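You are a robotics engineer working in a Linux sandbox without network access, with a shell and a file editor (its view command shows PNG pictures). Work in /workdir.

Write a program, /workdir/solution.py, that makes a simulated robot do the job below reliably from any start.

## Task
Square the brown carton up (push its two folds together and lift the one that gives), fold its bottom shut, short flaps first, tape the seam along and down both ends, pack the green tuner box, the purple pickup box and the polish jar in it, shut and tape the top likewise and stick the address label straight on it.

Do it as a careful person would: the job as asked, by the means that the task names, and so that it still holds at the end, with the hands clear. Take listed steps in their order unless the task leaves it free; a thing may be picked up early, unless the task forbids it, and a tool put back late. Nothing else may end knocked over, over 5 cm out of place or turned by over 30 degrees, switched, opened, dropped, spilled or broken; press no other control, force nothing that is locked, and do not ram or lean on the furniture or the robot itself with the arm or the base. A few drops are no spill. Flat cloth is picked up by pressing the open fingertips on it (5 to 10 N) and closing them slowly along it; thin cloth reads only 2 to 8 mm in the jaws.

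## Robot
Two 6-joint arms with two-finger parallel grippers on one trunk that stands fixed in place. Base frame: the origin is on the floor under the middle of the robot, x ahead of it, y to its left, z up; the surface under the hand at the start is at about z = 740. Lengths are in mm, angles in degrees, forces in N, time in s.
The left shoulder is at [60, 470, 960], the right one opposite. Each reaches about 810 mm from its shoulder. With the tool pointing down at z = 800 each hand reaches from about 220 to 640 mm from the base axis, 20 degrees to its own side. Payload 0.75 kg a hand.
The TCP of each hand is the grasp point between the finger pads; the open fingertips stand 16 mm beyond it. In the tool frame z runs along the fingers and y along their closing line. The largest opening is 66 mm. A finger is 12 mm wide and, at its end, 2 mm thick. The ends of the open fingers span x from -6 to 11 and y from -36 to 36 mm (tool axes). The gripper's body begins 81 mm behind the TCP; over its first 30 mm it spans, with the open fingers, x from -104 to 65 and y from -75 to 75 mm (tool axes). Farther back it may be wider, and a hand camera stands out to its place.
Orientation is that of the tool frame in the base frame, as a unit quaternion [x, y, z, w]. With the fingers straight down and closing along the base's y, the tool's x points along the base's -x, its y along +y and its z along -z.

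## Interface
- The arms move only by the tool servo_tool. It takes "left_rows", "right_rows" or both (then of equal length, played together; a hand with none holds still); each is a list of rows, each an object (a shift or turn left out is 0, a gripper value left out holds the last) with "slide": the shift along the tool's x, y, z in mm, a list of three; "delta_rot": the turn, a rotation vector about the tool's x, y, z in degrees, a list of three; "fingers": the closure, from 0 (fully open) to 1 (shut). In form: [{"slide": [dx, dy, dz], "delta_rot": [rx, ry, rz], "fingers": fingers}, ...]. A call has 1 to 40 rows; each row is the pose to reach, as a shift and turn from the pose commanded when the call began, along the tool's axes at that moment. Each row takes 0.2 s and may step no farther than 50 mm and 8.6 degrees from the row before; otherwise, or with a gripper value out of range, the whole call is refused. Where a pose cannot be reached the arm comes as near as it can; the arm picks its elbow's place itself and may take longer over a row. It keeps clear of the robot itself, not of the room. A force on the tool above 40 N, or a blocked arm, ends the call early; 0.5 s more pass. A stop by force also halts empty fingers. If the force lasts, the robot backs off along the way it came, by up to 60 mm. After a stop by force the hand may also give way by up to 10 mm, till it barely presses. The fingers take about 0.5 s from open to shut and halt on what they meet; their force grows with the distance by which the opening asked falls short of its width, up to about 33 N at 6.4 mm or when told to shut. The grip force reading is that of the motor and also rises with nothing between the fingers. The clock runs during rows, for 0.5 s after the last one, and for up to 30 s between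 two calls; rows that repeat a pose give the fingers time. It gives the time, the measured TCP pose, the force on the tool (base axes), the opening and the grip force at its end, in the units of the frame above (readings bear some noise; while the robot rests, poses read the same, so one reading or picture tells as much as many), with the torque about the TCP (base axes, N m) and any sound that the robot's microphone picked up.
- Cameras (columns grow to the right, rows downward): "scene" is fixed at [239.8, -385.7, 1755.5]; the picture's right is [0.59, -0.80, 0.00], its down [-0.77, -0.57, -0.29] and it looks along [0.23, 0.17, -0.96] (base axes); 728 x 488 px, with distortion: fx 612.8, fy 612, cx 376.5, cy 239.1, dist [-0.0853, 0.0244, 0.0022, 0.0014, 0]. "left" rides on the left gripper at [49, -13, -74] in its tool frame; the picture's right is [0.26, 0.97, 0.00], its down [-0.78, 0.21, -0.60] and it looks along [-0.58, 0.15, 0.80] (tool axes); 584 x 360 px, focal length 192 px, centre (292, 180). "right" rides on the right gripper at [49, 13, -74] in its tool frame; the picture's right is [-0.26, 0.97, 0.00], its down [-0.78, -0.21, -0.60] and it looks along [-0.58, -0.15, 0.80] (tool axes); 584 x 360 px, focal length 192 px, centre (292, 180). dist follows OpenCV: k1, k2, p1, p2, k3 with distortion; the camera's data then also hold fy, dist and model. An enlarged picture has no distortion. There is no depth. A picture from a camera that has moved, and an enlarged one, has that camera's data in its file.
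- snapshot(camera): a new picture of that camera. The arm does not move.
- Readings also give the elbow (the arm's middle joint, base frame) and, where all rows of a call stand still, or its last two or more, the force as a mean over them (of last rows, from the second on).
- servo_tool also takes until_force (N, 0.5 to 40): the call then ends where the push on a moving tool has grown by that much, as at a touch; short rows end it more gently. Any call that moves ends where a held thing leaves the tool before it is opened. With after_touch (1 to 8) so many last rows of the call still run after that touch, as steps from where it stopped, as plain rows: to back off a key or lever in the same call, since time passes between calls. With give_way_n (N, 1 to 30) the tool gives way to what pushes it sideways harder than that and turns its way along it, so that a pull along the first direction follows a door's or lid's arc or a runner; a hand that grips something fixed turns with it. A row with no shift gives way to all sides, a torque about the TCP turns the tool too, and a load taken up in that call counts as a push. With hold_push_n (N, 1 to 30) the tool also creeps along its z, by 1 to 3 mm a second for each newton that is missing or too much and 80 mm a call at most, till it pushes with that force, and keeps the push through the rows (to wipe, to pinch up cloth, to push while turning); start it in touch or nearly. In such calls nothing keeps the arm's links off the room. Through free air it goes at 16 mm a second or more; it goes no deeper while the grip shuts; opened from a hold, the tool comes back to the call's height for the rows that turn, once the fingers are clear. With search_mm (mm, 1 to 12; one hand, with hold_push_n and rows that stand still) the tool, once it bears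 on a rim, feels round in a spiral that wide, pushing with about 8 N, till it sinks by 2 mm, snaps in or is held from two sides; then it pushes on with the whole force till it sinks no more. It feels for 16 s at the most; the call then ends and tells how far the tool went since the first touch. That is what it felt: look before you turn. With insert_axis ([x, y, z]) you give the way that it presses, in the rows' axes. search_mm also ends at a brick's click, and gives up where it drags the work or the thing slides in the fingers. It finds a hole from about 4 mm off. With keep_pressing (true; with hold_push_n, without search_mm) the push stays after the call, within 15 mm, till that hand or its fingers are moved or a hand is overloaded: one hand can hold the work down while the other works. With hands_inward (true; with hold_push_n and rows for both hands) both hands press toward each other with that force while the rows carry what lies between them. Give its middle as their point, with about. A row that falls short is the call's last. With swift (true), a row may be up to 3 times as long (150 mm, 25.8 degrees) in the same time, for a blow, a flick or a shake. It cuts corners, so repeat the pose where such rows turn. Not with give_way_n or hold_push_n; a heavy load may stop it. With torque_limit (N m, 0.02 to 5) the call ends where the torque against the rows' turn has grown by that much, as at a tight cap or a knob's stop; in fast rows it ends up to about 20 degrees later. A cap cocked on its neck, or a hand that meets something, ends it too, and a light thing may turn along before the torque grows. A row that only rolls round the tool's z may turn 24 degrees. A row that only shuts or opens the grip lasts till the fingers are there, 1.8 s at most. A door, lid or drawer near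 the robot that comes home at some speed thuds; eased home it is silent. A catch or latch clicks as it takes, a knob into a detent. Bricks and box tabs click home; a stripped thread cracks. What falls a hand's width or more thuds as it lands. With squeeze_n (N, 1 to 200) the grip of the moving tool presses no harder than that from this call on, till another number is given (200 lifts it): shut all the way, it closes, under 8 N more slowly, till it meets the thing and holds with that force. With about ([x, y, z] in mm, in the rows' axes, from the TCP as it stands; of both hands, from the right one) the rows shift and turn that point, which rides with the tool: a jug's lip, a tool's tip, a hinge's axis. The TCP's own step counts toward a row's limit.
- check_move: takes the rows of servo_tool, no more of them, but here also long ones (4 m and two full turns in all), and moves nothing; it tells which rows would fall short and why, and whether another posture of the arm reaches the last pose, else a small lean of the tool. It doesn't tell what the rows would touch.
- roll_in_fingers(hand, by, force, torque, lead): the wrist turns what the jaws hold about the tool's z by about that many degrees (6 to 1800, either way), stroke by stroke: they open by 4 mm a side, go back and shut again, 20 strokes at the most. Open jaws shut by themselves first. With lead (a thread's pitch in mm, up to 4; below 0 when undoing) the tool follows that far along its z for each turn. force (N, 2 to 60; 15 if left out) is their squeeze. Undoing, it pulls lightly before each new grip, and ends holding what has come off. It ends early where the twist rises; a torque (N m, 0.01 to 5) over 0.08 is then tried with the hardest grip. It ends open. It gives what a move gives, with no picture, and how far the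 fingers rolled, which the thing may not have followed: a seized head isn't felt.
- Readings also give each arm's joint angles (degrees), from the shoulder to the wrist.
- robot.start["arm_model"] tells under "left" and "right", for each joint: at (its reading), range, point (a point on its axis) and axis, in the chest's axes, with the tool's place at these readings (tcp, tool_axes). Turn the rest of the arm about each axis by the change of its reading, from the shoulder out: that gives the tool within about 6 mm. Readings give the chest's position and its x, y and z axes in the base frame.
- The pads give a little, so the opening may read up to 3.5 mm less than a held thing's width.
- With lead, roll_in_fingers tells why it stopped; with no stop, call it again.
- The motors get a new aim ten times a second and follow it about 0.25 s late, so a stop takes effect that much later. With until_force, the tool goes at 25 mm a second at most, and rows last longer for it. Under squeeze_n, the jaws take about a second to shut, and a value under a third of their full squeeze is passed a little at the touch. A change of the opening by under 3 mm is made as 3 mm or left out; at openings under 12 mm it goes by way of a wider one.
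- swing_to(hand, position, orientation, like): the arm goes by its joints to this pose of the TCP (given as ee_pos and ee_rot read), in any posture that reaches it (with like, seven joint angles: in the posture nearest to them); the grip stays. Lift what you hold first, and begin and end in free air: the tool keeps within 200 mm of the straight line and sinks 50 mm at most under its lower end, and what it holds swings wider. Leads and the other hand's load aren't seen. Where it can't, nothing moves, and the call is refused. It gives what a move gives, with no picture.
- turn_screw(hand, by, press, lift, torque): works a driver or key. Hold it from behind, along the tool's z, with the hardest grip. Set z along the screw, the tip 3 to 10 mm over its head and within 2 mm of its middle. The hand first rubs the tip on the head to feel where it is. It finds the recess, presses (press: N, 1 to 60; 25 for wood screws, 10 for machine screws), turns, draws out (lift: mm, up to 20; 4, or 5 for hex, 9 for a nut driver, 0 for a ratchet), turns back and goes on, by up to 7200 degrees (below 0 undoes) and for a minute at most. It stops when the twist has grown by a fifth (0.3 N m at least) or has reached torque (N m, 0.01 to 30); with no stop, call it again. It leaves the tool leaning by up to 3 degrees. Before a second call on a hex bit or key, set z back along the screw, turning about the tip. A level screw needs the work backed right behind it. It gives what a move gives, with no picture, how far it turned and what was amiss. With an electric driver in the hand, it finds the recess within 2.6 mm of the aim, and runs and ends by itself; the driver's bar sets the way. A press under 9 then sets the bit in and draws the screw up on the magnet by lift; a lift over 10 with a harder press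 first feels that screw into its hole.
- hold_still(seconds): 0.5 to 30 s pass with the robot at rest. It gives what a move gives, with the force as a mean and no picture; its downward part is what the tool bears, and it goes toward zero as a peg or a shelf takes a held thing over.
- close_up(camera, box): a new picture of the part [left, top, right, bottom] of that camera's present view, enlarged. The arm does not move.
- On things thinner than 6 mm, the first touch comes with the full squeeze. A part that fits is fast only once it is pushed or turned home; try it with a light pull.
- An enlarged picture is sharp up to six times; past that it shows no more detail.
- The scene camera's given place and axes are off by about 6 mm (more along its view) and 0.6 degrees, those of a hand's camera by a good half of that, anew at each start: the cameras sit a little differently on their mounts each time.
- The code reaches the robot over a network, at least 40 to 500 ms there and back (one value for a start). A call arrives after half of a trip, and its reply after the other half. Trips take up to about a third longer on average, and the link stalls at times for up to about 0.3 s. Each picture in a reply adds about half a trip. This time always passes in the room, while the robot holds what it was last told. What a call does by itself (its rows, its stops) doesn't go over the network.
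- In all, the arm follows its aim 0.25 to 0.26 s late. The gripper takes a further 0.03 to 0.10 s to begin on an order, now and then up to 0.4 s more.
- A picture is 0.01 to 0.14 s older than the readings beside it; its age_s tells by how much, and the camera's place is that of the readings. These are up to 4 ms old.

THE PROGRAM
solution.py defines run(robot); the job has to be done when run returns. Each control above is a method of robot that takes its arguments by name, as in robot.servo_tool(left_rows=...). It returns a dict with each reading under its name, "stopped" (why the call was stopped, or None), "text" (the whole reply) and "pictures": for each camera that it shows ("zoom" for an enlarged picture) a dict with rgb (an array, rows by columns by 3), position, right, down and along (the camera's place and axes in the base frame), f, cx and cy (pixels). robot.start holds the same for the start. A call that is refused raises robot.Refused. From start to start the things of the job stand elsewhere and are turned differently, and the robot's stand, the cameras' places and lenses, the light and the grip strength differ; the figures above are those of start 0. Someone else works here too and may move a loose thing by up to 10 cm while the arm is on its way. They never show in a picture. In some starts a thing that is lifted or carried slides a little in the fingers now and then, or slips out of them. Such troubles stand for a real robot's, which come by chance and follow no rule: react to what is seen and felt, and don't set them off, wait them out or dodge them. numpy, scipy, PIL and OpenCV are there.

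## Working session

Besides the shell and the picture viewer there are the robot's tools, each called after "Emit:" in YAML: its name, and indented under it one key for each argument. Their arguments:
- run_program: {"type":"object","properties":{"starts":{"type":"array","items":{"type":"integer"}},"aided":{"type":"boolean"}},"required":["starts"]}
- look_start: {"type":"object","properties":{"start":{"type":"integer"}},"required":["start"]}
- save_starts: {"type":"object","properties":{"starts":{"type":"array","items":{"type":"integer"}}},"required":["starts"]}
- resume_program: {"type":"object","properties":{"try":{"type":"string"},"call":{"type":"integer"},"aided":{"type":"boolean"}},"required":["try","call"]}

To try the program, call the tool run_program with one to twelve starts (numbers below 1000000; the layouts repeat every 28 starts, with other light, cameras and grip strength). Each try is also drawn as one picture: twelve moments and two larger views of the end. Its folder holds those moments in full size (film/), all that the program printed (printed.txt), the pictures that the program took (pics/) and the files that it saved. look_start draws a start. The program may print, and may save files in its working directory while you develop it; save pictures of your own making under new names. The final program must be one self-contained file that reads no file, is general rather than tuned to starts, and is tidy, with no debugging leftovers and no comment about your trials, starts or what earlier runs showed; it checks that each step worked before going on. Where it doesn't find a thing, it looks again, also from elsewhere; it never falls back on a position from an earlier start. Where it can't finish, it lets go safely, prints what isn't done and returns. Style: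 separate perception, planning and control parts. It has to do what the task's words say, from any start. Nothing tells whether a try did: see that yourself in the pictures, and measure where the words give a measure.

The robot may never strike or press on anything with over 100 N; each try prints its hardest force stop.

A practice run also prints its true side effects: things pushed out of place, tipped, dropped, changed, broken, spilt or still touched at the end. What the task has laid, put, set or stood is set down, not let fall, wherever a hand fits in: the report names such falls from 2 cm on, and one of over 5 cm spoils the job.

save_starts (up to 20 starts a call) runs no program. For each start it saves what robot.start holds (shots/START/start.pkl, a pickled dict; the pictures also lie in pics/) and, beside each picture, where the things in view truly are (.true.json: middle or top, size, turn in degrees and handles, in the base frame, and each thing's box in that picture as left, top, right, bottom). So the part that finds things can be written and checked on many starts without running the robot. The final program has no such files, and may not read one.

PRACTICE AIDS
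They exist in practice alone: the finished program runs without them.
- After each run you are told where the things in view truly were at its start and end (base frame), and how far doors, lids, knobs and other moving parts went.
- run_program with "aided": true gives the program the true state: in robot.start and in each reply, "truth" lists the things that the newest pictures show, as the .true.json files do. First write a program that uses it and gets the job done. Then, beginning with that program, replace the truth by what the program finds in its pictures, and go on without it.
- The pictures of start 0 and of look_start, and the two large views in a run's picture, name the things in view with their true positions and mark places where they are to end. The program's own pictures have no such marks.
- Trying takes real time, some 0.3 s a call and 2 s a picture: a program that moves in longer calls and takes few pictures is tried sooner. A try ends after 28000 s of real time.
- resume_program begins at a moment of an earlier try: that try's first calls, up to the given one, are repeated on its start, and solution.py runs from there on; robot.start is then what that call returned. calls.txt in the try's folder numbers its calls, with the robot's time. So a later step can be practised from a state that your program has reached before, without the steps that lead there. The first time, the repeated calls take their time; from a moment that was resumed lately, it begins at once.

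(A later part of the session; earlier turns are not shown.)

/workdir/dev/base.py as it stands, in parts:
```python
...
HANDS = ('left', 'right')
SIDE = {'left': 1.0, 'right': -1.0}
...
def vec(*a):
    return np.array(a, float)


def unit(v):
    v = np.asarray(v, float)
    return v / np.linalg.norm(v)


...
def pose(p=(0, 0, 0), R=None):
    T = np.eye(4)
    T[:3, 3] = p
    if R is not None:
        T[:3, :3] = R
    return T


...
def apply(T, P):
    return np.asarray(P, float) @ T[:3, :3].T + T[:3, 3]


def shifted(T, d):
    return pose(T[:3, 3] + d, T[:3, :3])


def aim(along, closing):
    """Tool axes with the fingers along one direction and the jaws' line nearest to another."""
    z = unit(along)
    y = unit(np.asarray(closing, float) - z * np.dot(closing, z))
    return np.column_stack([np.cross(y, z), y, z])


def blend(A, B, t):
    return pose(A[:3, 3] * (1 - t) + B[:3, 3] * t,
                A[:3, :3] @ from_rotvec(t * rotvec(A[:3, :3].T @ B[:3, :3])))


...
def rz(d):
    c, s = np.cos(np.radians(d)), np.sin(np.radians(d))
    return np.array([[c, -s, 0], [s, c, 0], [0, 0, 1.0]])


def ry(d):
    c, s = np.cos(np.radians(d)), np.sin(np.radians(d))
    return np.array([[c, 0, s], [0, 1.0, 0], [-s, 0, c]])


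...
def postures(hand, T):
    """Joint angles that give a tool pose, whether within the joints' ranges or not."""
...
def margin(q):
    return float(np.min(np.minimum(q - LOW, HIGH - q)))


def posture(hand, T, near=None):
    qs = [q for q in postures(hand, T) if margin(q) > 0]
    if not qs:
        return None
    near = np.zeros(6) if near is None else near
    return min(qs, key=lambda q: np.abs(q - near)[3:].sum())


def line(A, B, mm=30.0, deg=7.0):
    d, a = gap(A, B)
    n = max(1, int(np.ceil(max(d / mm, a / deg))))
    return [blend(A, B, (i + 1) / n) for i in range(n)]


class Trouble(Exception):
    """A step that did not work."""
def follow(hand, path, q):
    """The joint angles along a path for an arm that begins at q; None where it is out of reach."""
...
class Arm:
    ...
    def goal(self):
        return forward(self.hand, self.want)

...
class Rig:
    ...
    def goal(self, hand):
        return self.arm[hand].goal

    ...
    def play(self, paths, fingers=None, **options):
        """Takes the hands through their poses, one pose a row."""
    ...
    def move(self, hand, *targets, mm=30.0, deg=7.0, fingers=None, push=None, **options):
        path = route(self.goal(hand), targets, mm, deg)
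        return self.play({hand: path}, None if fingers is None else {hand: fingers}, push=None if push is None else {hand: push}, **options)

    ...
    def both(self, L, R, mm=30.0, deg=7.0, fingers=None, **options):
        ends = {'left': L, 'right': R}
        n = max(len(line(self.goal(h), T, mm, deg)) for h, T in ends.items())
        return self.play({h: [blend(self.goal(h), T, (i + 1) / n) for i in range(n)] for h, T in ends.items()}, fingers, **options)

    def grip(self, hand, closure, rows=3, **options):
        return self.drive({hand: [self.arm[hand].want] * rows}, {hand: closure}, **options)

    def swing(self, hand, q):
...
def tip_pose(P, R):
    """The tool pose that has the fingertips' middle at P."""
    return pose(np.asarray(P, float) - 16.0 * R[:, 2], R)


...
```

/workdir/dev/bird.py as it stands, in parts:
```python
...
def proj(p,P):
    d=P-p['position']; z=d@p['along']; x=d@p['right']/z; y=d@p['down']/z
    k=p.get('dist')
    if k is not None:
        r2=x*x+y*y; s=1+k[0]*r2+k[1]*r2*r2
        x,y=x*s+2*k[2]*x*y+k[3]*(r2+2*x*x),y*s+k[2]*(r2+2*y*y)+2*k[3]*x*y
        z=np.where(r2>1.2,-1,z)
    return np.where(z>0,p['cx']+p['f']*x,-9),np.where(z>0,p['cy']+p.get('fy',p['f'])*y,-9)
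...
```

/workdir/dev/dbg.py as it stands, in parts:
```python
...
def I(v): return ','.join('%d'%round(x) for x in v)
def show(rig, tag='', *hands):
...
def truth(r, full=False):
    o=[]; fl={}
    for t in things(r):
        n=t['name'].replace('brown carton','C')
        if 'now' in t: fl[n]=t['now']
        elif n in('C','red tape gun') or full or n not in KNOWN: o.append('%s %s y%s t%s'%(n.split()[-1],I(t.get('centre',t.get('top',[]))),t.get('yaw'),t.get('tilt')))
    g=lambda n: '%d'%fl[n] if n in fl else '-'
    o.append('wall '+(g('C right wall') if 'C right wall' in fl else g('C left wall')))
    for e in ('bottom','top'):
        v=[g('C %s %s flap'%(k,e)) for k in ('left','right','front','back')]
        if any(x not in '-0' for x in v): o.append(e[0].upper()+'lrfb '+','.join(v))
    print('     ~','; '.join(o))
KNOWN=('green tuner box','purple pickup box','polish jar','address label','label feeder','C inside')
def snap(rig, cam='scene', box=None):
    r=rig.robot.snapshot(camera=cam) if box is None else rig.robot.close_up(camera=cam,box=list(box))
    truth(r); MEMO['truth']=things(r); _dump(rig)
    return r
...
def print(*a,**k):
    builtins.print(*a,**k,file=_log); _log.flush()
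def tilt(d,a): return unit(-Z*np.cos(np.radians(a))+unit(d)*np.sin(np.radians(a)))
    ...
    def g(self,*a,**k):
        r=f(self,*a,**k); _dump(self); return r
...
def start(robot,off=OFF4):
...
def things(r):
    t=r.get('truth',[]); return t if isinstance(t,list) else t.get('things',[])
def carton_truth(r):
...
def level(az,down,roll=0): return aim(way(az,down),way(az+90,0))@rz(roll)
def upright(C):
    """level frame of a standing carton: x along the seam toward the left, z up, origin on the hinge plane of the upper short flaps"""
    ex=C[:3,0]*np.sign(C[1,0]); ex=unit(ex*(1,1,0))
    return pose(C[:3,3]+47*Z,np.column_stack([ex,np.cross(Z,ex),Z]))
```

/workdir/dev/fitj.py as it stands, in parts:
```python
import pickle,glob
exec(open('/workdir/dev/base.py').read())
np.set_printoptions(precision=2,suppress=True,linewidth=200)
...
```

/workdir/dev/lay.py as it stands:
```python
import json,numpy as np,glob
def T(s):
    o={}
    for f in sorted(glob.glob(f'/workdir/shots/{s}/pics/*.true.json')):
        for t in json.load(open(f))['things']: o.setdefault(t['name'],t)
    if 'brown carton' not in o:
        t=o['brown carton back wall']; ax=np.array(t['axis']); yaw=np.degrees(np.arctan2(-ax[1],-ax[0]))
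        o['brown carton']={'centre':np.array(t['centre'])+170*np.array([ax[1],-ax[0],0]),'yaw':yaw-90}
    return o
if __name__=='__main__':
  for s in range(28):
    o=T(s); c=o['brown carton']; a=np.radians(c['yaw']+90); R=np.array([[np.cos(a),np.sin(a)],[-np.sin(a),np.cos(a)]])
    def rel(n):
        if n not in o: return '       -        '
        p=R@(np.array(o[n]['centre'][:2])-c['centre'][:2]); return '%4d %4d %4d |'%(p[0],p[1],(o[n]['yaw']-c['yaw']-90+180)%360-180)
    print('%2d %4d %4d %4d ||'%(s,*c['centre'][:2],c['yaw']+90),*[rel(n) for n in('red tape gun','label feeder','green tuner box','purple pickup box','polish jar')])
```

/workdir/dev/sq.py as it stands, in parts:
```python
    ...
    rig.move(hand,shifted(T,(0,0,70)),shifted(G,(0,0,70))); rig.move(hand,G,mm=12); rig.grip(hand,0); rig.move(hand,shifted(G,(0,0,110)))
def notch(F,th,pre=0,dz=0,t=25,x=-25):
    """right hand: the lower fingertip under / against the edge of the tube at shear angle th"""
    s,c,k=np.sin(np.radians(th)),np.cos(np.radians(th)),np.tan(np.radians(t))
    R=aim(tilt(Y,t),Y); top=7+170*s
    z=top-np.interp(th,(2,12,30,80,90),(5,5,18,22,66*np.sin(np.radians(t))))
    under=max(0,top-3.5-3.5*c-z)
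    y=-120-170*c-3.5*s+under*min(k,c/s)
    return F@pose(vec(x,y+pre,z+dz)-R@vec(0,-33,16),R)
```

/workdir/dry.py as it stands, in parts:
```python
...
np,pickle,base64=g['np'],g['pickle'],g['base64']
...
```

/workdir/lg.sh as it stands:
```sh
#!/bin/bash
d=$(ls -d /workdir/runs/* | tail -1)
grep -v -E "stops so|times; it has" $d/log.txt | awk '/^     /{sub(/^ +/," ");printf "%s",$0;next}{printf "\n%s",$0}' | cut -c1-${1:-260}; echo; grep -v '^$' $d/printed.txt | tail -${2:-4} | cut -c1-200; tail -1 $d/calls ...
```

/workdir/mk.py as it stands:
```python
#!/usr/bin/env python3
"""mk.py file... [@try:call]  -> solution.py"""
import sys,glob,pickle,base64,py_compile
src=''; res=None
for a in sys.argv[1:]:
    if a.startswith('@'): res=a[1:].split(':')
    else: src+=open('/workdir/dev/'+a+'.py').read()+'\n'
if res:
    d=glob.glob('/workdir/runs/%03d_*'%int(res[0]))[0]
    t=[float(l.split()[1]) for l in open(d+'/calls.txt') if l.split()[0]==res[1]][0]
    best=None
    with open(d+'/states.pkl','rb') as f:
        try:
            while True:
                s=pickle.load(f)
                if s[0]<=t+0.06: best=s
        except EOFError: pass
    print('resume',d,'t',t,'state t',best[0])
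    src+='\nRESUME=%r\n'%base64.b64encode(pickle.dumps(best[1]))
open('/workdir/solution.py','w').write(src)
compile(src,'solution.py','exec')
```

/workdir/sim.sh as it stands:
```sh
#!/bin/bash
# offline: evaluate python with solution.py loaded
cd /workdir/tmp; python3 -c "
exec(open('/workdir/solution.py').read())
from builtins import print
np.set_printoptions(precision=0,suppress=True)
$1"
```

```bash
cd /workdir; python3 - <<'E'
s=open('dev/sq.py').read()
s=s[:s.index('def notch')]+'''def notch(F,th,pre=0,dz=0,t=25,x=-25):
    """right hand: the lower fingertip in the right fold at shear angle th"""
    s,c=np.sin(np.radians(th)),np.cos(np.radians(th)); R=aim(tilt(Y,t),Y)
    return F@pose(vec(x,-120-170*c+pre,2+170*s+dz)-R@vec(0,-33,16),R)
def stand_pose(F,W,phi,back=0):
    k=min(1,phi/45); k=k*k*(3-2*k); M=blend(F,W,k); a=np.radians(phi)
    return M@pose((0,0,136.5*np.sin(a)+88.5*np.cos(a)+4*np.sin(2*a)+min(3,phi/3)),ry(phi))@pose((-108,121.75,25),level(0,12))@pose((0,0,-back))
def short_pose(U,hand,a,r=60,t=None):
    k=SIDE[hand]; s,c=np.sin(np.radians(a)),np.cos(np.radians(a)); t=np.interp(a,(0,90,120),(35,30,22)) if t is None else t
    R=aim(tilt(-k*X,t),k*Y)
    R=R if R[2,0]>0 else R@rz(180)
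    n=vec(k*c,0,s); P=vec(k*(121.75-r*s),0,r*c)+n*(1.75+7*abs(n@R[:,0]))
    return U@tip_pose(P,R)
def long_pose(U,hand,a,r=65,st=10):
    k=SIDE[hand]; s,c=np.sin(np.radians(a)),np.cos(np.radians(a))
    R=aim(tilt(-k*X,45 if k>0 else 30),k*Y); R=R if R[2,0]<0 and k>0 or R[2,0]>0 and k<0 else R@rz(180)
    n=vec(0,k*c,s); P=vec(st,k*(86.75-r*s),4+r*c)+n*(1.75+2*c+4*s)
    return U@tip_pose(P,R)
'''
open('dev/sq.py','w').write(s)
E
awk '$2>73 && $2<76' runs/029_start4/calls.txt | cut -c1-30
cat > dev/e6.py <<'E'
def run(robot):
    rig=start(robot); F=pose((446,-103.5,740))
    rig.play({'right':[notch(F,x,np.interp(x,(8,20,90),(12,7,4)),np.interp(x,(8,60,90),(0,0,-3))) for x in np.arange(10,91,2.5)]}); show(rig,'90'); snap(rig)
    L=rig.goal('left'); rig.move('left',shifted(L,(0,25,40)),shifted(L,(-20,130,170)),mm=15)
    for a,b in ((90,115),(115,137),(137,88)):
        rig.play({'right':[notch(F,x,4,-3 if b>a else 2) for x in np.linspace(a,b,10)[1:]]}); show(rig,'th %d'%b,'right'); snap(rig)
    rig.move('right',shifted(rig.goal('right'),(0,-10,70)),mm=12); r=snap(rig); C=carton_truth(r)
    F=pose((*C[:2,3],740),rz(np.degrees(np.arctan2(C[1,2],C[0,2])))); W=pose((410,-170,740),rz(28))
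    T=stand_pose(F,W,0,60); print(postures('right',T))
    rig.swing('right',posture('right',shifted(T,(0,0,130)))); rig.move('right',T,fingers=0.3); rig.move('right',stand_pose(F,W,0),mm=12); rig.grip('right',1); show(rig,'gripped','right')
    for a in (0,30,60):
        rig.play({'right':[stand_pose(F,W,p) for p in np.arange(a+3,a+31,3)]}); show(rig,'phi %d'%(a+30),'right'); carton_truth(snap(rig))
    rig.grip('right',0.3); rig.move('right',stand_pose(F,W,90,55),mm=12); show(rig,'off','right'); carton_truth(snap(rig))
E
./mk.py base dbg sq e6 @29:$(awk '$2<73.3{n=$1}END{print n}' runs/029_start4/calls.txt) && ./dry.py | tail -8
./sim.sh "
F=pose((446,-100,740)); W=pose((410,-170,740),rz(28)); U=W@pose((0,0,183),rz(90))
for p in (0,30,60,90): print(p,postures('right',stand_pose(F,W,p))[:1])
print(postures('right',stand_pose(F,W,90,55))[:1])
for h in HANDS:
  for a in (-20,90,135): print(h,a,postures(h,short_pose(U,h,a)))
  for a in (-20,90): print(h,'long',a,postures(h,long_pose(U,h,a)))
"
```

```text
56 73.8 s servo_tool
57 74.0 s snapshot
58 75.0 s servo_tool
59 75.3 s snapshot
resume /workdir/runs/029_start4 t 72.8 state t 72.6
Traceback (most recent call last):
  File "/workdir/./dry.py", line 31, in <module>
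    try: g['run'](Mock()); print('dry ok')
         ~~~~~~~~^^^^^^^^
  File "<string>", line 499, in run
  File "<string>", line 262, in play
sol.Trouble: the right hand cannot reach

0 [array([ 80.,  53.,  79., -87.,  75., 130.])]
30 [array([ 74.,   8., 111., -58.,  44.,  91.])]
60 [array([ 60.,  12.,  85., -10.,  68.,  35.])]
90 [array([ 51.,  54.,  18.,   5., 119.,  25.])]
[]
left -20 [array([ 61.,  21.,  82.,   1.,  42., 178.]), array([  61.,   21.,   82., -179.,  -42.,   -2.])]
left 90 [array([ 61.,  47.,  44.,   1.,  59., 179.]), array([  61.,   47.,   44., -179.,  -59.,   -1.])]
left 135 [array([ 61.,  53.,  39.,   0.,  67., 179.]), array([  61.,   53.,   39., -180.,  -67.,   -1.])]
left long -20 [array([72., 56., 22., -9., 58., 12.]), array([  72.,   56.,   22.,  171.,  -58., -168.])]
left long 90 [array([63., 50., 45., -1., 41.,  2.]), array([  63.,   50.,   45.,  179.,  -41., -178.])]
right -20 [array([ 7., 26., 73., 32., 94., 67.]), array([   7.,   26.,   73., -148.,  -94., -113.])]
right 90 [array([19., 23., 86., 30., 78., 73.]), array([  19.,   23.,   86., -150.,  -78., -107.])]
right 135 [array([21., 24., 89., 23., 70., 74.]), array([  21.,   24.,   89., -157.,  -70., -106.])]
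right long -20 [array([ 28.,  50.,  27.,  31., 101.,  97.]), array([  28.,   50.,   27., -149., -101.,  -83.])]
right long 90 [array([28., 26., 81., 31., 76., 82.]), array([  28.,   26.,   81., -149.,  -76.,  -98.])]
```

```bash
cd /workdir; cat > dev/plat.py <<'E'
import pickle,cv2,numpy as np
exec(open('dev/bird.py').read().split('import subprocess')[0])
ims=[]
for s in (4,16,18,8):
    p=pickle.load(open('shots/%d/start.pkl'%s,'rb'))['pictures']['scene']; im=(255*(p['rgb'][...,::-1]/255.)**0.6).astype('u1').copy()
    for (x,z),c in {(200,833):(0,0,255),(180,833):(0,255,0),(200,790):(255,0,0),(180,790):(0,255,255)}.items():
        P=np.array([[x,y,z] for y in range(-600,600,25)],float); u,v=proj(p,P)
        for a,b in zip(u,v): cv2.circle(im,(int(a),int(b)),1,c,-1)
    ims.append(im)
cv2.imwrite('tmp/m.jpg',np.vstack([np.hstack(ims[:2]),np.hstack(ims[2:])]),[1,88])
E
python3 dev/plat.py
```

```text
(no output)
```

View /workdir/tmp/m.jpg

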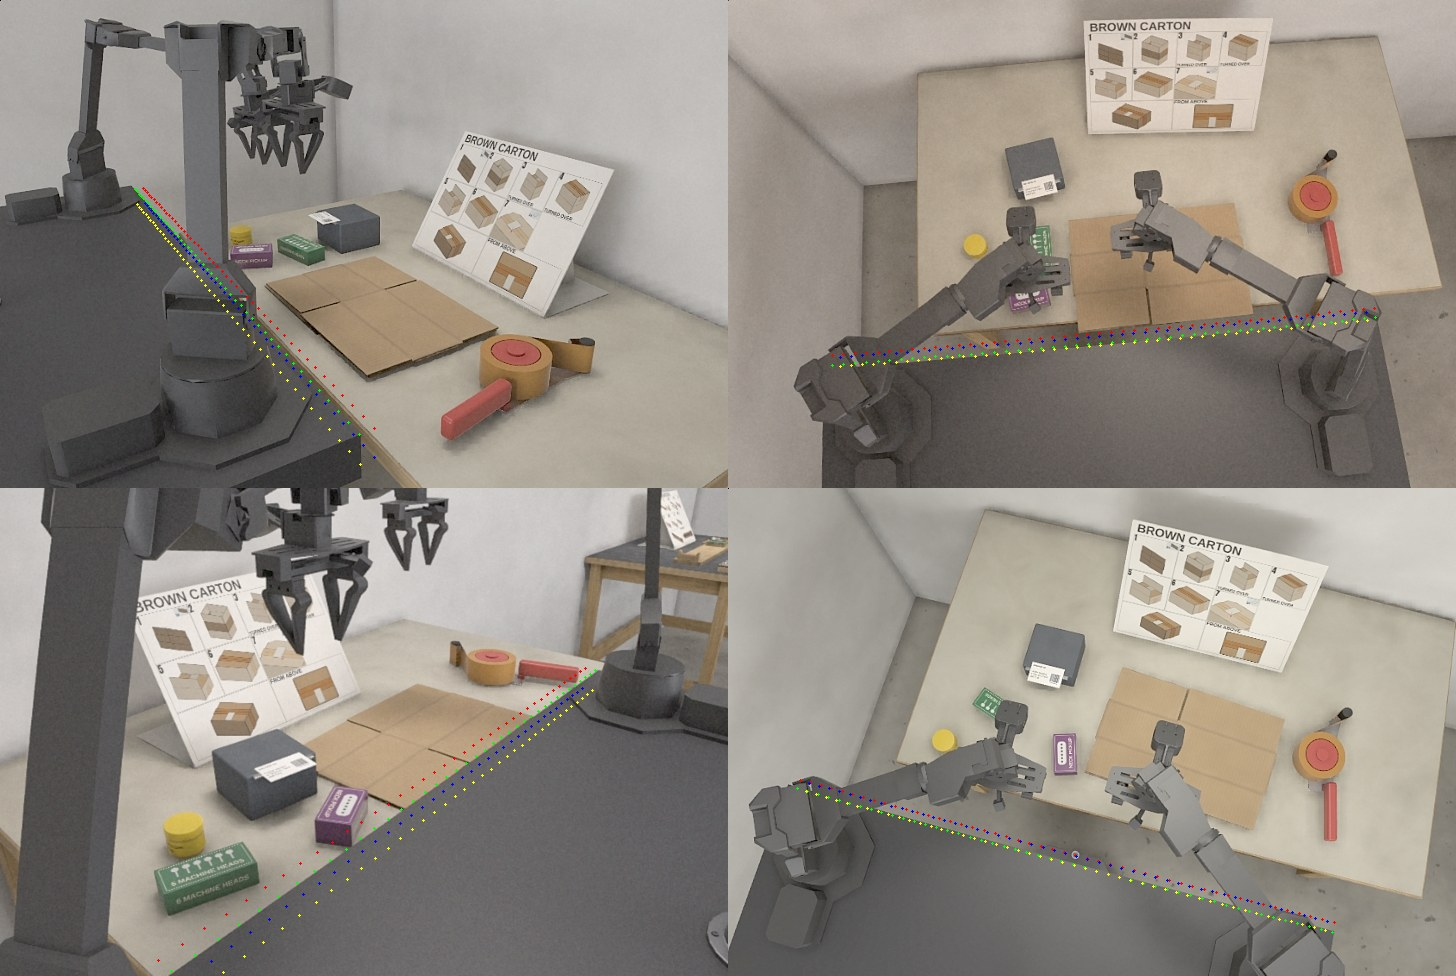

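```bash
cd /workdir; cat > dev/geo.py <<'E'
def lattice(xs, ys, zs):
    return np.array(np.meshgrid(xs, ys, zs), float).reshape(3, -1).T


BODY = np.vstack([lattice((-25, 25), (-75, -38, 0, 38, 75), (-72, -97)),
                  lattice((-104, -65), (-22, 22), (-81, -108, -135)),
                  lattice((45, 66), (-22, 22), (-66, -86)),
                  lattice((-32, 32), (-28, 28), (-120, -160, -200, -225))])


def hand_points(opening=66.0):
    """Points on the outside of a hand, in the tool frame."""
    fingers = [lattice((-6 - 0.33 * d, 7 + 0.33 * d), [k * (opening / 2 + w) for k in (-1, 1) for w in (0, 2 + 0.35 * d)], (16 - d,))
               for d in (0, 20, 42, 65)]
    return np.vstack(fingers + [BODY])


class Block:
    """An obstacle: a box given by the pose of its middle and its size."""

    def __init__(self, T, size):
        self.T, self.half = T, np.asarray(size, float) / 2

    def distance(self, points):
        d = np.abs((points - self.T[:3, 3]) @ self.T[:3, :3]) - self.half
        return np.linalg.norm(np.maximum(d, 0), axis=-1) + np.minimum(d.max(axis=-1), 0)


PLATFORM = Block(pose((-120, 0, 633)), (600, 1180, 400))


def clearance(path, blocks, opening=66.0):
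    points = hand_points(opening)
    points = np.vstack([apply(T, points) for T in path])
    return min([999.0] + [float(b.distance(points).min()) for b in blocks])


def ease(hand, path, flip=0):
    """How far, in degrees, an arm stays from its limits, its own body and a straight wrist along a path; below 0: out of reach."""
    first = postures(hand, path[0])
    qs = follow(hand, path, first[flip]) if first else None
    if qs is None:
        return -99.0
    points = np.vstack([apply(T, hand_points()) for T in path])
    column = np.hypot(points[:, 0] - 60, points[:, 1] - 470 * SIDE[hand]).min() - 95
    step = np.abs(np.diff(qs, axis=0)).max() if len(qs) > 1 else 0
    return min(min(margin(q) for q in qs), (qs[:, 2].min() - 18), 160 - qs[:, 2].max(), np.abs(qs[:, 4]).min() - 4,
               PLATFORM.distance(points).min() - 8, column, 60 - step)
E
python3 - <<'E'
s=open('/workdir/dev/sq.py').read()
a=s.index('def stand_pose'); b=s.index('def short_pose')
s=s[:a]+'''def stand_pose(F,W,phi,g,back=0,turn=0):
    k=min(1,phi/45); k=k*k*(3-2*k); M=blend(F,W,k); a=np.radians(phi)
    return M@pose((0,0,136.5*np.sin(a)+88.5*np.cos(a)+4*np.sin(2*a)+min(3,phi/3)),ry(phi))@pose((-108-back,g[0]*121.75,g[1]),level(0,g[2]+turn))
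def stand_path(F,W,g):
    return [stand_pose(F,W,0,g,50)]+[stand_pose(F,W,p,g) for p in range(0,91,10)]+[stand_pose(F,W,90,g,25,-15),stand_pose(F,W,90,g,52,-30)]
def best_stand(F,W):
    return max((ease('right',stand_path(F,W,g)),g) for g in [(k,z,t) for k in (1,-1) for z in (-40,-20,0,25,50) for t in (5,12,20,28,35)])
'''+s[b:]
s=s.replace("R=R if R[2,0]>0 else R@rz(180)\n    n=vec(k*c","R=R if R[2,0]*k<0 else R@rz(180)\n    n=vec(k*c")
open('/workdir/dev/sq.py','w').write(s)
E
./mk.py base geo dbg sq; python3 dev/lay.py | head -28 | cut -c1-19 > tmp/lay.txt
./sim.sh "
for l in open('lay.txt'):
    s,x,y,a=[float(v) for v in l.split()[:4]]
    F=pose((x,y,740),rz(a)); W=pose((x-35,min(y,-170),740),rz(28)); e,g=best_stand(F,W); print(int(s),round(e),g,end=' | ')
"
```

```text
0 13 (1, 50, 5) | 1 3 (1, 50, 28) | 2 0 (1, 25, 12) | 3 -1 (1, 50, 5) | 4 0 (1, 25, 12) | 5 -8 (-1, -40, 35) | 6 6 (1, -20, 20) | 7 -5 (1, 25, 5) | 8 -22 (1, -20, 12) | 9 -11 (-1, -40, 35) | 10 -22 (1, 50, 5) | 11 0 (1, 25, 12) | 12 1 (-1, 50, 28) | 13 -10 (-1, -40, 35) | 14 -4 (-1, -40, 35) | 15 1 (1, 50, 28) | 16 8 (-1, 50, 28) | 17 -5 (1, 25, 5) | 18 -2 (1, 50, 20) | 19 4 (1, 50, 28) | 20 8 (1, 50, 12) | 21 -28 (1, -40, 20) | 22 -8 (1, -40, 20) | 23 -9 (-1, 25, 28) | 24 9 (-1, 50, 28) | 25 0 (1, 25, 12) | 26 16 (1, 25, 12) | 27 -9 (1, 25, 5) | 
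```

```bash
cd /workdir; python3 - <<'E'
s=open('dev/e6.py').read()
s=s[:s.index("    T=stand_pose")]+'''    e,g=best_stand(F,W); print(e,g); P=stand_path(F,W,g); T=P[0]
    rig.swing('right',posture('right',shifted(T,(0,0,130)))); rig.move('right',T,fingers=0.3); rig.move('right',P[1],mm=12); rig.grip('right',1); show(rig,'gripped','right')
    for a in (0,30,60):
        rig.play({'right':[stand_pose(F,W,p,g) for p in np.arange(a+3,a+31,3)]}); show(rig,'phi %d'%(a+30),'right'); carton_truth(snap(rig))
    rig.grip('right',0.3); rig.move('right',*P[-2:],mm=12); show(rig,'off','right'); U=upright(carton_truth(snap(rig)))
    for h in HANDS:
        T=short_pose(U,h,-22); rig.swing(h,posture(h,shifted(T,(0,0,70)))); rig.move(h,T,fingers=0.4)
    a0=-22
    for a in (10,50,90,135):
        rig.play({h:[short_pose(U,h,x) for x in np.linspace(a0,a,9)[1:]] for h in HANDS}); a0=a; show(rig,'a %d'%a); snap(rig)
    rig.play({h:[short_pose(U,h,x) for x in np.linspace(135,60,12)[1:]] for h in HANDS}); show(rig,'back'); carton_truth(snap(rig))
'''
open('dev/e6.py','w').write(s)
E
./mk.py base geo dbg sq e6 @29:$(awk '$2<73.3{n=$1}END{print n}' runs/029_start4/calls.txt) && ./dry.py | tail -8;awk '$2<73.3{n=$1}END{print n}' runs/029_start4/calls.txt; ./sim.sh "
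W=pose((410,-170,740),rz(28)); U=W@pose((0,0,183),rz(90))
for h in HANDS: print(h,postures(h,short_pose(U,h,0)),short_pose(U,h,0)[:3,0]*100)"
```

```text
resume /workdir/runs/029_start4 t 72.8 state t 72.6
Traceback (most recent call last):
  File "/workdir/./dry.py", line 31, in <module>
    try: g['run'](Mock()); print('dry ok')
         ~~~~~~~~^^^^^^^^
  File "<string>", line 552, in run
  File "<string>", line 262, in play
sol.Trouble: the right hand cannot reach

55
left [array([61., 25., 74.,  1., 46., -1.]), array([  61.,   25.,   74., -179.,  -46.,  179.])] [-38.  72. -57.]
right [array([ 9., 24., 75., 33., 93., 69.]), array([   9.,   24.,   75., -147.,  -93., -111.])] [-38.  72.  57.]
```

```bash
cd /workdir; grep -n -B2 -A3 unreach tmp/log.txt | cut -c1-150; sed -n 552p solution.py | cut -c1-100
```

```text
        rig.play({'right':[stand_pose(F,W,p,g) for p in np.arange(a+3,a+31,3)]}); show(rig,'phi %d'%
```

Emit:
resume_program:
  try: "029_start4"
  call: 55
  aided: true

```text
start 4: the program crashed; ended at 111 s after 19 calls; force stops 0; side effects: parts carton left bottom is still touched; picture: runs/030_start4/film.png
truly, at the start (base frame, mm): brown carton middle [445.0, -115.0, 742.0], turned -90.0 degrees; green tuner box middle [444.0, 108.0, 757.0], turned 102.0 degrees; brown carton inside top [400.0, -115.0, 828.0], turned -90.0 degrees; purple pickup box middle [332.0, 126.0, 759.0], turned 155.0 degrees; polish jar middle [353.0, 249.0, 761.0], turned -56.0 degrees; address label middle [516.0, 125.0, 815.0], turned -90.0 degrees; label feeder middle [576.0, 125.0, 777.0], turned -90.0 degrees; brown carton left bottom flap middle [355.0, -80.0, 749.0], turned to 0.0 degrees (shut 90.0, open 0.0); brown carton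 front bottom flap middle [351.0, -115.0, 742.0], turned to 0.0 degrees (shut 90.0, open 0.0); brown carton back bottom flap middle [351.0, -285.0, 752.0], turned to 0.0 degrees (shut 90.0, open 0.0); brown carton left wall middle [445.0, -80.0, 749.0], turned to 2.0 degrees (shut 90.0, open 0.0); brown carton back wall middle [445.0, -285.0, 752.0], turned to 178.0 degrees (shut 90.0, open 0.0); brown carton right bottom flap middle [355.0, -320.0, 745.0], turned to -0.0 degrees (shut 90.0, open 0.0); brown carton right wall middle [445.0, -320.0, 745.0], turned to 2.0 degrees (shut 90.0, open 0.0); brown carton left top flap middle [535.0, -80.0, 749.0], turned to 0.0 degrees (shut 90.0, open 0.0); brown carton front top flap middle [539.0, -115.0, 742.0], turned to 0.0 degrees (shut 90.0, open 0.0)
truly, at the end (base frame, mm): brown carton middle [342.0, -203.0, 861.0], turned -60.0 degrees; green tuner box middle [441.0, 341.0, 757.0], turned 103.0 degrees; brown carton inside top [388.0, -179.0, 943.0], turned -60.0 degrees; purple pickup box middle [333.0, 351.0, 759.0], turned 156.0 degrees; polish jar middle [353.0, 249.0, 761.0], turned -56.0 degrees; brown carton left bottom flap middle [308.0, -87.0, 986.0], turned to -2.3 degrees (shut 90.0, open 0.0); brown carton left wall middle [347.0, -63.0, 908.0], turned to 88.3 degrees (shut 90.0, open 0.0); brown carton back bottom flap middle [435.0, -160.0, 1030.0], turned to 0.0 degrees (shut 90.0, open 0.0); brown carton front bottom flap middle [303.0, -229.0, 943.0], turned to 1.2 degrees (shut 90.0, open 0.0); brown carton back wall middle [475.0, -134.0, 949.0], turned to 91.7 degrees (shut 90.0, open 0.0); brown carton left top flap middle [386.0, -40.0, 831.0], turned to 2.3 degrees (shut 90.0, open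 0.0); brown carton back top flap middle [515.0, -108.0, 868.0], turned to -1.2 degrees (shut 90.0, open 0.0); brown carton right bottom flap middle [432.0, -299.0, 979.0], turned to -0.8 degrees (shut 90.0, open 0.0); label feeder middle [576.0, 125.0, 777.0], turned -90.0 degrees; brown carton front top flap middle [382.0, -177.0, 781.0], turned to 0.9 degrees (shut 90.0, open 0.0); brown carton right wall middle [470.0, -274.0, 902.0], turned to 88.3 degrees (shut 90.0, open 0.0)
truly, parts that move: brown carton left bottom flap turns from 90 (shut) to 0 (open) degrees: 0 at the start, -2.4 to 1.4 on the way, -2.3 at the end; brown carton front bottom flap turns from 90 (shut) to 0 (open) degrees: 0 at the start, 0 to 3.3 on the way, 1.2 at the end; brown carton back bottom flap turns from 90 (shut) to 0 (open) degrees: 0 at the start, 0 to 0 on the way, 0 at the end; brown carton left wall turns from 90 (shut) to 0 (open) degrees: 2 at the start, 2 to 135 on the way, 88.3 at the end; brown carton back wall turns from 90 (shut) to 0 (open) degrees: 178 at the start, 45 to 178 on the way, 91.7 at the end; brown carton right bottom flap turns from 90 (shut) to 0 (open) degrees: -0 at the start, -0.8 to -0 on the way, -0.8 at the end; brown carton right wall turns from 90 (shut) to 0 (open) degrees: 2 at the start, 2 to 135 on the way, 88.3 at the end; brown carton left top flap turns from 90 (shut) to 0 (open) degrees: 0 at the start, 0 to 15.3 on the way, 2.3 at the end
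Traceback (most recent call last):
  File "solution.py", line 552, in run
    rig.play({'right':[stand_pose(F,W,p,g) for p in np.arange(a+3,a+31,3)]}); show(rig,'phi %d'%(a+30),'right'); carton_truth(snap(rig))
    ~~~~~~~~^^^^^^^^^^^^^^^^^^^^^^^^^^^^^^^^^^^^^^^^^^^^^^^^^^^^^^^^^^^^^^^^
  File "solution.py", line 262, in play
    raise Trouble('the %s hand cannot reach' % h)
<run_path>.Trouble: the right hand cannot reach
```

```bash
cd /workdir; ./lg.sh | sed 's/gun [^;]*;//'
```

```text
[90] t=80 | L 405,13,740 lag -5,2,-9 rot 1,1,0 F -2,7,10 w 0 | R 421,-189,928 lag 0,-1,-5 rot 0,0,0 F -11,-7,5 w 66 ~ C 447,-104,743 y-90.0 t0; leaflet 784,-200,873 y-90.0 t0; wall 92
[th 115] t=87 | R 421,-117,911 lag 0,0,-4 rot 0,0,0 F -10,-10,2 w 66 ~ C 448,-104,742 y-90.0 t0; leaflet 784,-200,873 y-90.0 t0; wall 116
[th 137] t=90 | R 425,-76,881 lag -4,10,-12 rot 0,0,1 F -20,-29,16 w 66 ~ C 443,-108,745 y-93.0 t3; wall 135; Blrfb 1,0,3,0; Tlrfb 15,0,0,-10
[th 88] t=93 | R 419,-195,928 lag 2,0,0 rot 0,0,0 F 12,6,0 w 66 ~ C 436,-107,742 y-92.0 t0; leaflet 784,-200,873 y-90.0 t0; wall 90; Blrfb 1,0,1,0; Tlrfb 2,0,0,-1 ~ C 436,-107,742 y-92.0 t0; leaflet 784,-200,873 y-90.0 t0; wall 76; Blrfb 1,0,1,0; Tlrfb 2,0,-,-
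-4.071973886453748 (1, 25, 12)
[gripped] t=104 | R 350,-2,853 lag -2,0,-3 rot 0,0,0 F -2,-10,4 w 2
[phi 30] t=107 | R 309,-67,953 lag 1,-1,4 rot 0,0,0 F 3,14,-2 w 2 ~ C 373,-175,809 y-70.0 t30; wall 90; Blrfb 0,0,1,0; Tlrfb 2,-,0,-1 carton 413,-160,885 ex -35,94,1 ez 81,31,-49
[phi 60] t=110 | R 327,-77,999 lag 2,2,1 rot 0,0,0 F -8,-12,-7 w 2 q 60,12,85,170,-68,-146 ~ C 342,-204,861 y-60.0 t60; wall 88; Blrfb -2,0,1,0; Tlrfb 2,-,0,-1 carton 408,-169,905 ex -50,87,3 ez 42,28,-86
unreachable right [[  60   12   85  170  -68 -145]
 [  59   15   80  172  -72 -147]
 [  58   17   76  174  -76 -149]
 [  57   20   71  176  -81 -151]
 [  56   24   66  177  -85 -152]
 [  55   27   61  179  -89 -153]
 [  54   31   56  180  -94 -154]
 [  53   35   50 -179  -99 -154]
 [  53   39   43 -177 -104 -155]
 [  52   45   34 -176 -110 -155]
 [  51   54   18 -175 -119 -155]]

    ~~~~~~~~^^^^^^^^^^^^^^^^^^^^^^^^^^^^^^^^^^^^^^^^^^^^^^^^^^^^^^^^^^^^^^^^
  File "solution.py", line 262, in play
    raise Trouble('the %s hand cannot reach' % h)
<run_path>.Trouble: the right hand cannot reach
74 110.5 s snapshot
```

```bash
cd /workdir; python3 - <<'E'
s=open('dev/base.py').read()
a=s.index("def posture(hand"); b=s.index("def line(")
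s=s[:a]+'''def posture(hand, T):
    """The joint angles for a tool pose, with the wrist bent the usual way if its ranges allow."""
    for q in postures(hand, T):
        if margin(q) > 0:
            return q
    raise Trouble('the %s hand cannot reach' % hand)


'''+s[b:]
open('dev/base.py','w').write(s)
s=open('dev/dbg.py').read()
s=s.replace("KNOWN=(","KNOWN=('instruction leaflet','leaflet',").replace("n not in KNOWN","n not in KNOWN and 'leaflet' not in n")
open('dev/dbg.py','w').write(s)
s=open('dev/e6.py').read()
a=s.index("    rig.play({'right':[notch"); b=s.index("    L=rig.goal('left')")
s=s[:a]+'''    F2=shifted(F,(0,-60,0))
    rig.both(shifted(rig.goal('left'),(0,0,9)),rig.goal('right'))
    rig.both(shifted(rig.goal('left'),(0,-58,0)),shifted(rig.goal('right'),(0,-60,0)),mm=8); F=F2; show(rig,'slid'); snap(rig)
'''+s[b:]
s=s.replace("((90,115),(115,137),(137,88))","((90,115),(115,131),(131,131),(131,131),(131,92))").replace("(0,-10,70)),mm=12);","(0,0,70)),mm=12);")
s=s.replace("e,g=best_stand(F,W)","W=pose((400,-180,740),rz(28)); e,g=best_stand(F,W)")
open('dev/e6.py','w').write(s)
E
head -3 runs/030_start4/calls.txt | cut -c1-30; awk '$2>78 && $2<82' runs/030_start4/calls.txt | cut -c1-30
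./mk.py base geo dbg sq e6 @30:56 && ./dry.py | tail -8
```

```text
1 0.2 s snapshot
2 1.4 s swing_to
3 4.1 s swing_to
56 80.2 s servo_tool
57 80.5 s snapshot
resume /workdir/runs/030_start4 t 80.2 state t 80.2
dry ok
```

Emit:
resume_program:
  try: "030_start4"
  call: 56
  aided: true

```text
start 4: the program crashed; ended at 127 s after 30 calls; force stops 0; side effects: none; picture: runs/031_start4/film.png
truly, at the start (base frame, mm): brown carton middle [445.0, -115.0, 742.0], turned -90.0 degrees; green tuner box middle [444.0, 108.0, 757.0], turned 102.0 degrees; brown carton inside top [400.0, -115.0, 828.0], turned -90.0 degrees; purple pickup box middle [332.0, 126.0, 759.0], turned 155.0 degrees; polish jar middle [353.0, 249.0, 761.0], turned -56.0 degrees; address label middle [516.0, 125.0, 815.0], turned -90.0 degrees; label feeder middle [576.0, 125.0, 777.0], turned -90.0 degrees; brown carton left bottom flap middle [355.0, -80.0, 749.0], turned to 0.0 degrees (shut 90.0, open 0.0); brown carton front bottom flap middle [351.0, -115.0, 742.0], turned to 0.0 degrees (shut 90.0, open 0.0); brown carton back bottom flap middle [351.0, -285.0, 752.0], turned to 0.0 degrees (shut 90.0, open 0.0); brown carton left wall middle [445.0, -80.0, 749.0], turned to 2.0 degrees (shut 90.0, open 0.0); brown carton back wall middle [445.0, -285.0, 752.0], turned to 178.0 degrees (shut 90.0, open 0.0); brown carton right bottom flap middle [355.0, -320.0, 745.0], turned to -0.0 degrees (shut 90.0, open 0.0); brown carton right wall middle [445.0, -320.0, 745.0], turned to 2.0 degrees (shut 90.0, open 0.0); brown carton left top flap middle [535.0, -80.0, 749.0], turned to 0.0 degrees (shut 90.0, open 0.0); brown carton front top flap middle [539.0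, -115.0, 742.0], turned to 0.0 degrees (shut 90.0, open 0.0)
truly, at the end (base frame, mm): brown carton middle [342.0, -204.0, 876.0], turned -49.0 degrees; green tuner box middle [441.0, 341.0, 757.0], turned 103.0 degrees; brown carton inside top [407.0, -147.0, 921.0], turned -49.0 degrees; purple pickup box middle [333.0, 351.0, 759.0], turned 156.0 degrees; polish jar middle [353.0, 249.0, 761.0], turned -56.0 degrees; address label middle [516.0, 125.0, 815.0], turned -90.0 degrees; brown carton left bottom flap middle [338.0, -71.0, 966.0], turned to -1.0 degrees (shut 90.0, open 0.0); brown carton back bottom flap middle [495.0, -123.0, 970.0], turned to 0.0 degrees (shut 90.0, open 0.0); brown carton left wall middle [339.0, -71.0, 876.0], turned to 76.6 degrees (shut 90.0, open 0.0); brown carton front bottom flap middle [342.0, -204.0, 970.0], turned to 0.2 degrees (shut 90.0, open 0.0); brown carton back wall middle [495.0, -123.0, 876.0], turned to 103.4 degrees (shut 90.0, open 0.0); brown carton left top flap middle [339.0, -71.0, 787.0], turned to 0.0 degrees (shut 90.0, open 0.0); brown carton right bottom flap middle [498.0, -256.0, 966.0], turned to 0.0 degrees (shut 90.0, open 0.0); label feeder middle [576.0, 125.0, 777.0], turned -90.0 degrees; brown carton right wall middle [498.0, -256.0, 876.0], turned to 76.6 degrees (shut 90.0, open 0.0); brown carton back top flap middle [495.0, -123.0, 783.0], turned to 0.0 degrees (shut 90.0, open 0.0)
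truly, parts that move: brown carton left bottom flap turns from 90 (shut) to 0 (open) degrees: 0 at the start, -2.2 to 0 on the way, -1 at the end; brown carton front bottom flap turns from 90 (shut) to 0 (open) degrees: 0 at the start, 0 to 0.2 on the way, 0.2 at the end; brown carton back bottom flap turns from 90 (shut) to 0 (open) degrees: 0 at the start, 0 to 0 on the way, 0 at the end; brown carton left wall turns from 90 (shut) to 0 (open) degrees: 2 at the start, 2 to 132 on the way, 76.6 at the end; brown carton back wall turns from 90 (shut) to 0 (open) degrees: 178 at the start, 48 to 178 on the way, 103.4 at the end; brown carton right bottom flap turns from 90 (shut) to 0 (open) degrees: -0 at the start, -0 to -0 on the way, 0 at the end; brown carton right wall turns from 90 (shut) to 0 (open) degrees: 2 at the start, 2 to 132 on the way, 76.6 at the end; brown carton left top flap turns from 90 (shut) to 0 (open) degrees: 0 at the start, 0 to 0 on the way, 0 at the end
Traceback (most recent call last):
  File "solution.py", line 557, in run
    T=short_pose(U,h,-22); rig.swing(h,posture(h,shifted(T,(0,0,70)))); rig.move(h,T,fingers=0.4)
                           ~~~~~~~~~^^^^^^^^^^^^^^^^^^^^^^^^^^^^^^^^^^
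  File "solution.py", line 464, in g
    r=f(self,*a,**k); _dump(self); return r
  File "solution.py", line 325, in swing
    reply = self.take(self.robot.swing_to(hand=hand, position=T[:3, 3].tolist(), like=np.insert(order, 2, 0.0).tolist(),
                      ~~~~~~~~~~~~~~~~~~~^^^^^^^^^^^^^^^^^^^^^^^^^^^^^^^^^^^^^^^^^^^^^^^^^^^^^^^^^^^^^^^^^^^^^^^^^^^^^^^
Refused: it found no way there; nothing moved
```

```bash
cd /workdir; ./lg.sh 260 0 | sed 's/gun [^;]*;//'
```

```text
[slid] t=84 | L 404,-36,740 lag -4,-6,0 rot 0,0,-1 F -9,15,9 w 0 | R 422,-251,928 lag -1,1,-5 rot 0,0,0 F 12,4,4 w 66 ~ C 450,-155,742 y-90.0 t0; wall 87
[th 115] t=90 | R 422,-176,914 lag 0,-2,-7 rot -1,1,0 F -7,-5,6 w 66 ~ C 450,-155,742 y-90.0 t0; wall 114
[th 131] t=93 | R 420,-136,886 lag 1,-2,-4 rot 0,0,0 F -10,-6,3 w 66 ~ C 448,-161,742 y-90.0 t0; wall 132
[th 131] t=96 | R 419,-137,886 lag 2,-1,0 rot 0,0,0 F 2,1,-4 w 66 ~ C 446,-161,742 y-91.0 t0; wall 131
[th 131] t=99 | R 419,-137,887 lag 2,-1,0 rot 0,0,0 F 4,2,-3 w 66 ~ C 447,-160,742 y-91.0 t0; wall 131
[th 92] t=102 | R 420,-243,928 lag 1,-1,0 rot 0,0,0 F 12,5,-2 w 66 ~ C 447,-160,742 y-90.0 t0; wall 92 ~ C 447,-160,742 y-91.0 t0; wall 83 carton 446,-170,828 ex 1,100,3 ez 100,-1,0
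10.52942908661231 (1, 50, 5)
[gripped] t=113 | R 356,-48,881 lag 0,1,-3 rot 0,0,0 F -3,-11,5 w 2
[phi 30] t=116 | R 318,-83,976 lag -1,0,4 rot 1,0,0 F 3,13,-2 w 2 ~ C 371,-194,809 y-69.0 t30; wall 90; Tlrfb 0,-,1,0 carton 412,-179,885 ex -36,93,1 ez 81,32,-50
[phi 60] t=119 | R 340,-76,1011 lag 0,1,2 rot 0,0,0 F -7,-12,-7 w 2 ~ C 334,-213,860 y-60.0 t60; wall 88; Blrfb -2,0,0,0; Tlrfb 0,-,1,0 carton 401,-178,903 ex -50,87,3 ez 42,27,-87
[phi 90] t=122 | R 385,-51,974 lag 0,1,-3 rot 0,0,0 F -17,-20,-8 w 2 ~ C 343,-206,879 y-49.0 t90; wall 76; Blrfb -1,0,0,0; Tlrfb 0,0,1,0 carton 419,-165,879 ex -60,80,2 ez -1,2,-100
[off] t=126 | R 393,-46,1024 lag 0,0,1 rot 0,0,0 F 11,16,5 w 46 ~ C 342,-204,876 y-49.0 t90; wall 76; Blrfb -1,0,0,0; Tlrfb 0,0,1,0 carton 418,-164,876 ex -59,80,0 ez 0,0,-100

85 126.3 s snapshot
```

```bash
cd /workdir; cat >> dev/dbg.py <<'E'
def seam_truth(r,up='bottom'):
    T={t['name'].replace('brown carton ','').replace(' flap',''):t for t in things(r)}
    def wall(k):
        for n in (k+' '+up,k+' top',k+' bottom'):
            if n in T: return np.array(T[n]['pivot'],float)*(1,1,0)
    l,r_,f,b=[wall(k) for k in ('left','right','front','back')]
    if l is None or r_ is None:
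        return upright(carton_truth(r))
    e=unit(l-r_); e=e*np.sign(e[1]); U=pose((l+r_)/2+Z*(923 if up=='bottom' else 841),np.column_stack([e,np.cross(Z,e),Z]))
    print('     seam',I(U[:3,3]),'yaw %d'%(np.degrees(np.arctan2(e[1],e[0]))-90)); return U
E
cat > dev/e6.py <<'E'
def run(robot):
    rig=start(robot); U=seam_truth(snap(rig))
    T=short_pose(U,'right',-22); rig.swing('right',posture('right',shifted(T,(0,0,90)))); rig.move('right',T,fingers=0.4)
    T=short_pose(U,'left',-22); rig.swing('left',posture('left',shifted(T,(0,0,90)))); rig.move('left',T,fingers=0.4)
    a0=-22
    for a in (10,50,90,135):
        rig.play({h:[short_pose(U,h,x) for x in np.linspace(a0,a,9)[1:]] for h in HANDS}); a0=a; show(rig,'a %d'%a); seam_truth(snap(rig))
    rig.play({h:[short_pose(U,h,x) for x in np.linspace(135,40,12)[1:]] for h in HANDS}); show(rig,'back'); seam_truth(snap(rig))
    rig.both(*[shifted(rig.goal(h),(0,0,70)) for h in HANDS]); seam_truth(snap(rig))
E
./mk.py base geo dbg sq e6 @31:84 && ./dry.py | tail -8
```

```text
resume /workdir/runs/031_start4 t 126.1 state t 126.1
Traceback (most recent call last):
  File "/workdir/./dry.py", line 31, in <module>
    try: g['run'](Mock()); print('dry ok')
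         ~~~~~~~~^^^^^^^^
  File "<string>", line 553, in run
  File "<string>", line 134, in posture
sol.Trouble: the right hand cannot reach
```

Emit:
resume_program:
  try: "031_start4"
  call: 84
  aided: true

```text
start 4: the program crashed; ended at 126 s after 1 calls; force stops 0; side effects: none; picture: runs/032_start4/film.png
truly, at the start (base frame, mm): brown carton middle [445.0, -115.0, 742.0], turned -90.0 degrees; green tuner box middle [444.0, 108.0, 757.0], turned 102.0 degrees; brown carton inside top [400.0, -115.0, 828.0], turned -90.0 degrees; purple pickup box middle [332.0, 126.0, 759.0], turned 155.0 degrees; polish jar middle [353.0, 249.0, 761.0], turned -56.0 degrees; address label middle [516.0, 125.0, 815.0], turned -90.0 degrees; label feeder middle [576.0, 125.0, 777.0], turned -90.0 degrees; brown carton left bottom flap middle [355.0, -80.0, 749.0], turned to 0.0 degrees (shut 90.0, open 0.0); brown carton front bottom flap middle [351.0, -115.0, 742.0], turned to 0.0 degrees (shut 90.0, open 0.0); brown carton back bottom flap middle [351.0, -285.0, 752.0], turned to 0.0 degrees (shut 90.0, open 0.0); brown carton left wall middle [445.0, -80.0, 749.0], turned to 2.0 degrees (shut 90.0, open 0.0); brown carton back wall middle [445.0, -285.0, 752.0], turned to 178.0 degrees (shut 90.0, open 0.0); brown carton right bottom flap middle [355.0, -320.0, 745.0], turned to -0.0 degrees (shut 90.0, open 0.0); brown carton right wall middle [445.0, -320.0, 745.0], turned to 2.0 degrees (shut 90.0, open 0.0); brown carton left top flap middle [535.0, -80.0, 749.0], turned to 0.0 degrees (shut 90.0, open 0.0); brown carton front top flap middle [539.0, -115.0, 742.0], turned to 0.0 degrees (shut 90.0, open 0.0)
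truly, at the end (base frame, mm): brown carton middle [341.0, -205.0, 876.0], turned -49.0 degrees; green tuner box middle [441.0, 341.0, 757.0], turned 103.0 degrees; brown carton inside top [407.0, -148.0, 921.0], turned -49.0 degrees; purple pickup box middle [333.0, 351.0, 759.0], turned 156.0 degrees; polish jar middle [353.0, 249.0, 761.0], turned -56.0 degrees; address label middle [516.0, 125.0, 815.0], turned -90.0 degrees; brown carton left bottom flap middle [339.0, -70.0, 966.0], turned to -1.4 degrees (shut 90.0, open 0.0); brown carton back bottom flap middle [495.0, -123.0, 970.0], turned to 0.0 degrees (shut 90.0, open 0.0); brown carton left wall middle [339.0, -71.0, 876.0], turned to 77.0 degrees (shut 90.0, open 0.0); brown carton front bottom flap middle [342.0, -205.0, 970.0], turned to 0.2 degrees (shut 90.0, open 0.0); brown carton back wall middle [495.0, -123.0, 876.0], turned to 103.0 degrees (shut 90.0, open 0.0); brown carton left top flap middle [339.0, -71.0, 787.0], turned to 0.0 degrees (shut 90.0, open 0.0); brown carton right bottom flap middle [497.0, -257.0, 966.0], turned to -0.0 degrees (shut 90.0, open 0.0); label feeder middle [576.0, 125.0, 777.0], turned -90.0 degrees; brown carton right wall middle [497.0, -256.0, 876.0], turned to 77.0 degrees (shut 90.0, open 0.0); brown carton back top flap middle [495.0, -123.0, 783.0], turned to 0.0 degrees (shut 90.0, open 0.0)
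truly, parts that move: brown carton left bottom flap turns from 90 (shut) to 0 (open) degrees: 0 at the start, -2.3 to 0 on the way, -1.4 at the end; brown carton front bottom flap turns from 90 (shut) to 0 (open) degrees: 0 at the start, 0 to 0.2 on the way, 0.2 at the end; brown carton back bottom flap turns from 90 (shut) to 0 (open) degrees: 0 at the start, 0 to 0 on the way, 0 at the end; brown carton left wall turns from 90 (shut) to 0 (open) degrees: 2 at the start, 2 to 132 on the way, 77 at the end; brown carton back wall turns from 90 (shut) to 0 (open) degrees: 178 at the start, 48 to 178 on the way, 103 at the end; brown carton right bottom flap turns from 90 (shut) to 0 (open) degrees: -0 at the start, -0 to -0 on the way, -0 at the end; brown carton right wall turns from 90 (shut) to 0 (open) degrees: 2 at the start, 2 to 132 on the way, 77 at the end; brown carton left top flap turns from 90 (shut) to 0 (open) degrees: 0 at the start, 0 to 0 on the way, 0 at the end
Traceback (most recent call last):
  File "solution.py", line 553, in run
    T=short_pose(U,'right',-22); rig.swing('right',posture('right',shifted(T,(0,0,90)))); rig.move('right',T,fingers=0.4)
                                                   ~~~~~~~^^^^^^^^^^^^^^^^^^^^^^^^^^^^^
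  File "solution.py", line 134, in posture
    raise Trouble('the %s hand cannot reach' % hand)
<run_path>.Trouble: the right hand cannot reach
```

```bash
cd /workdir; ./lg.sh 260 0 | sed 's/gun [^;]*;//'
```

```text
 ~ C 341,-205,876 y-49.0 t90; wall 77; Blrfb -1,0,0,0; Tlrfb 0,0,1,0 seam 418,-164,923 yaw 40

85 126.1 s snapshot
```

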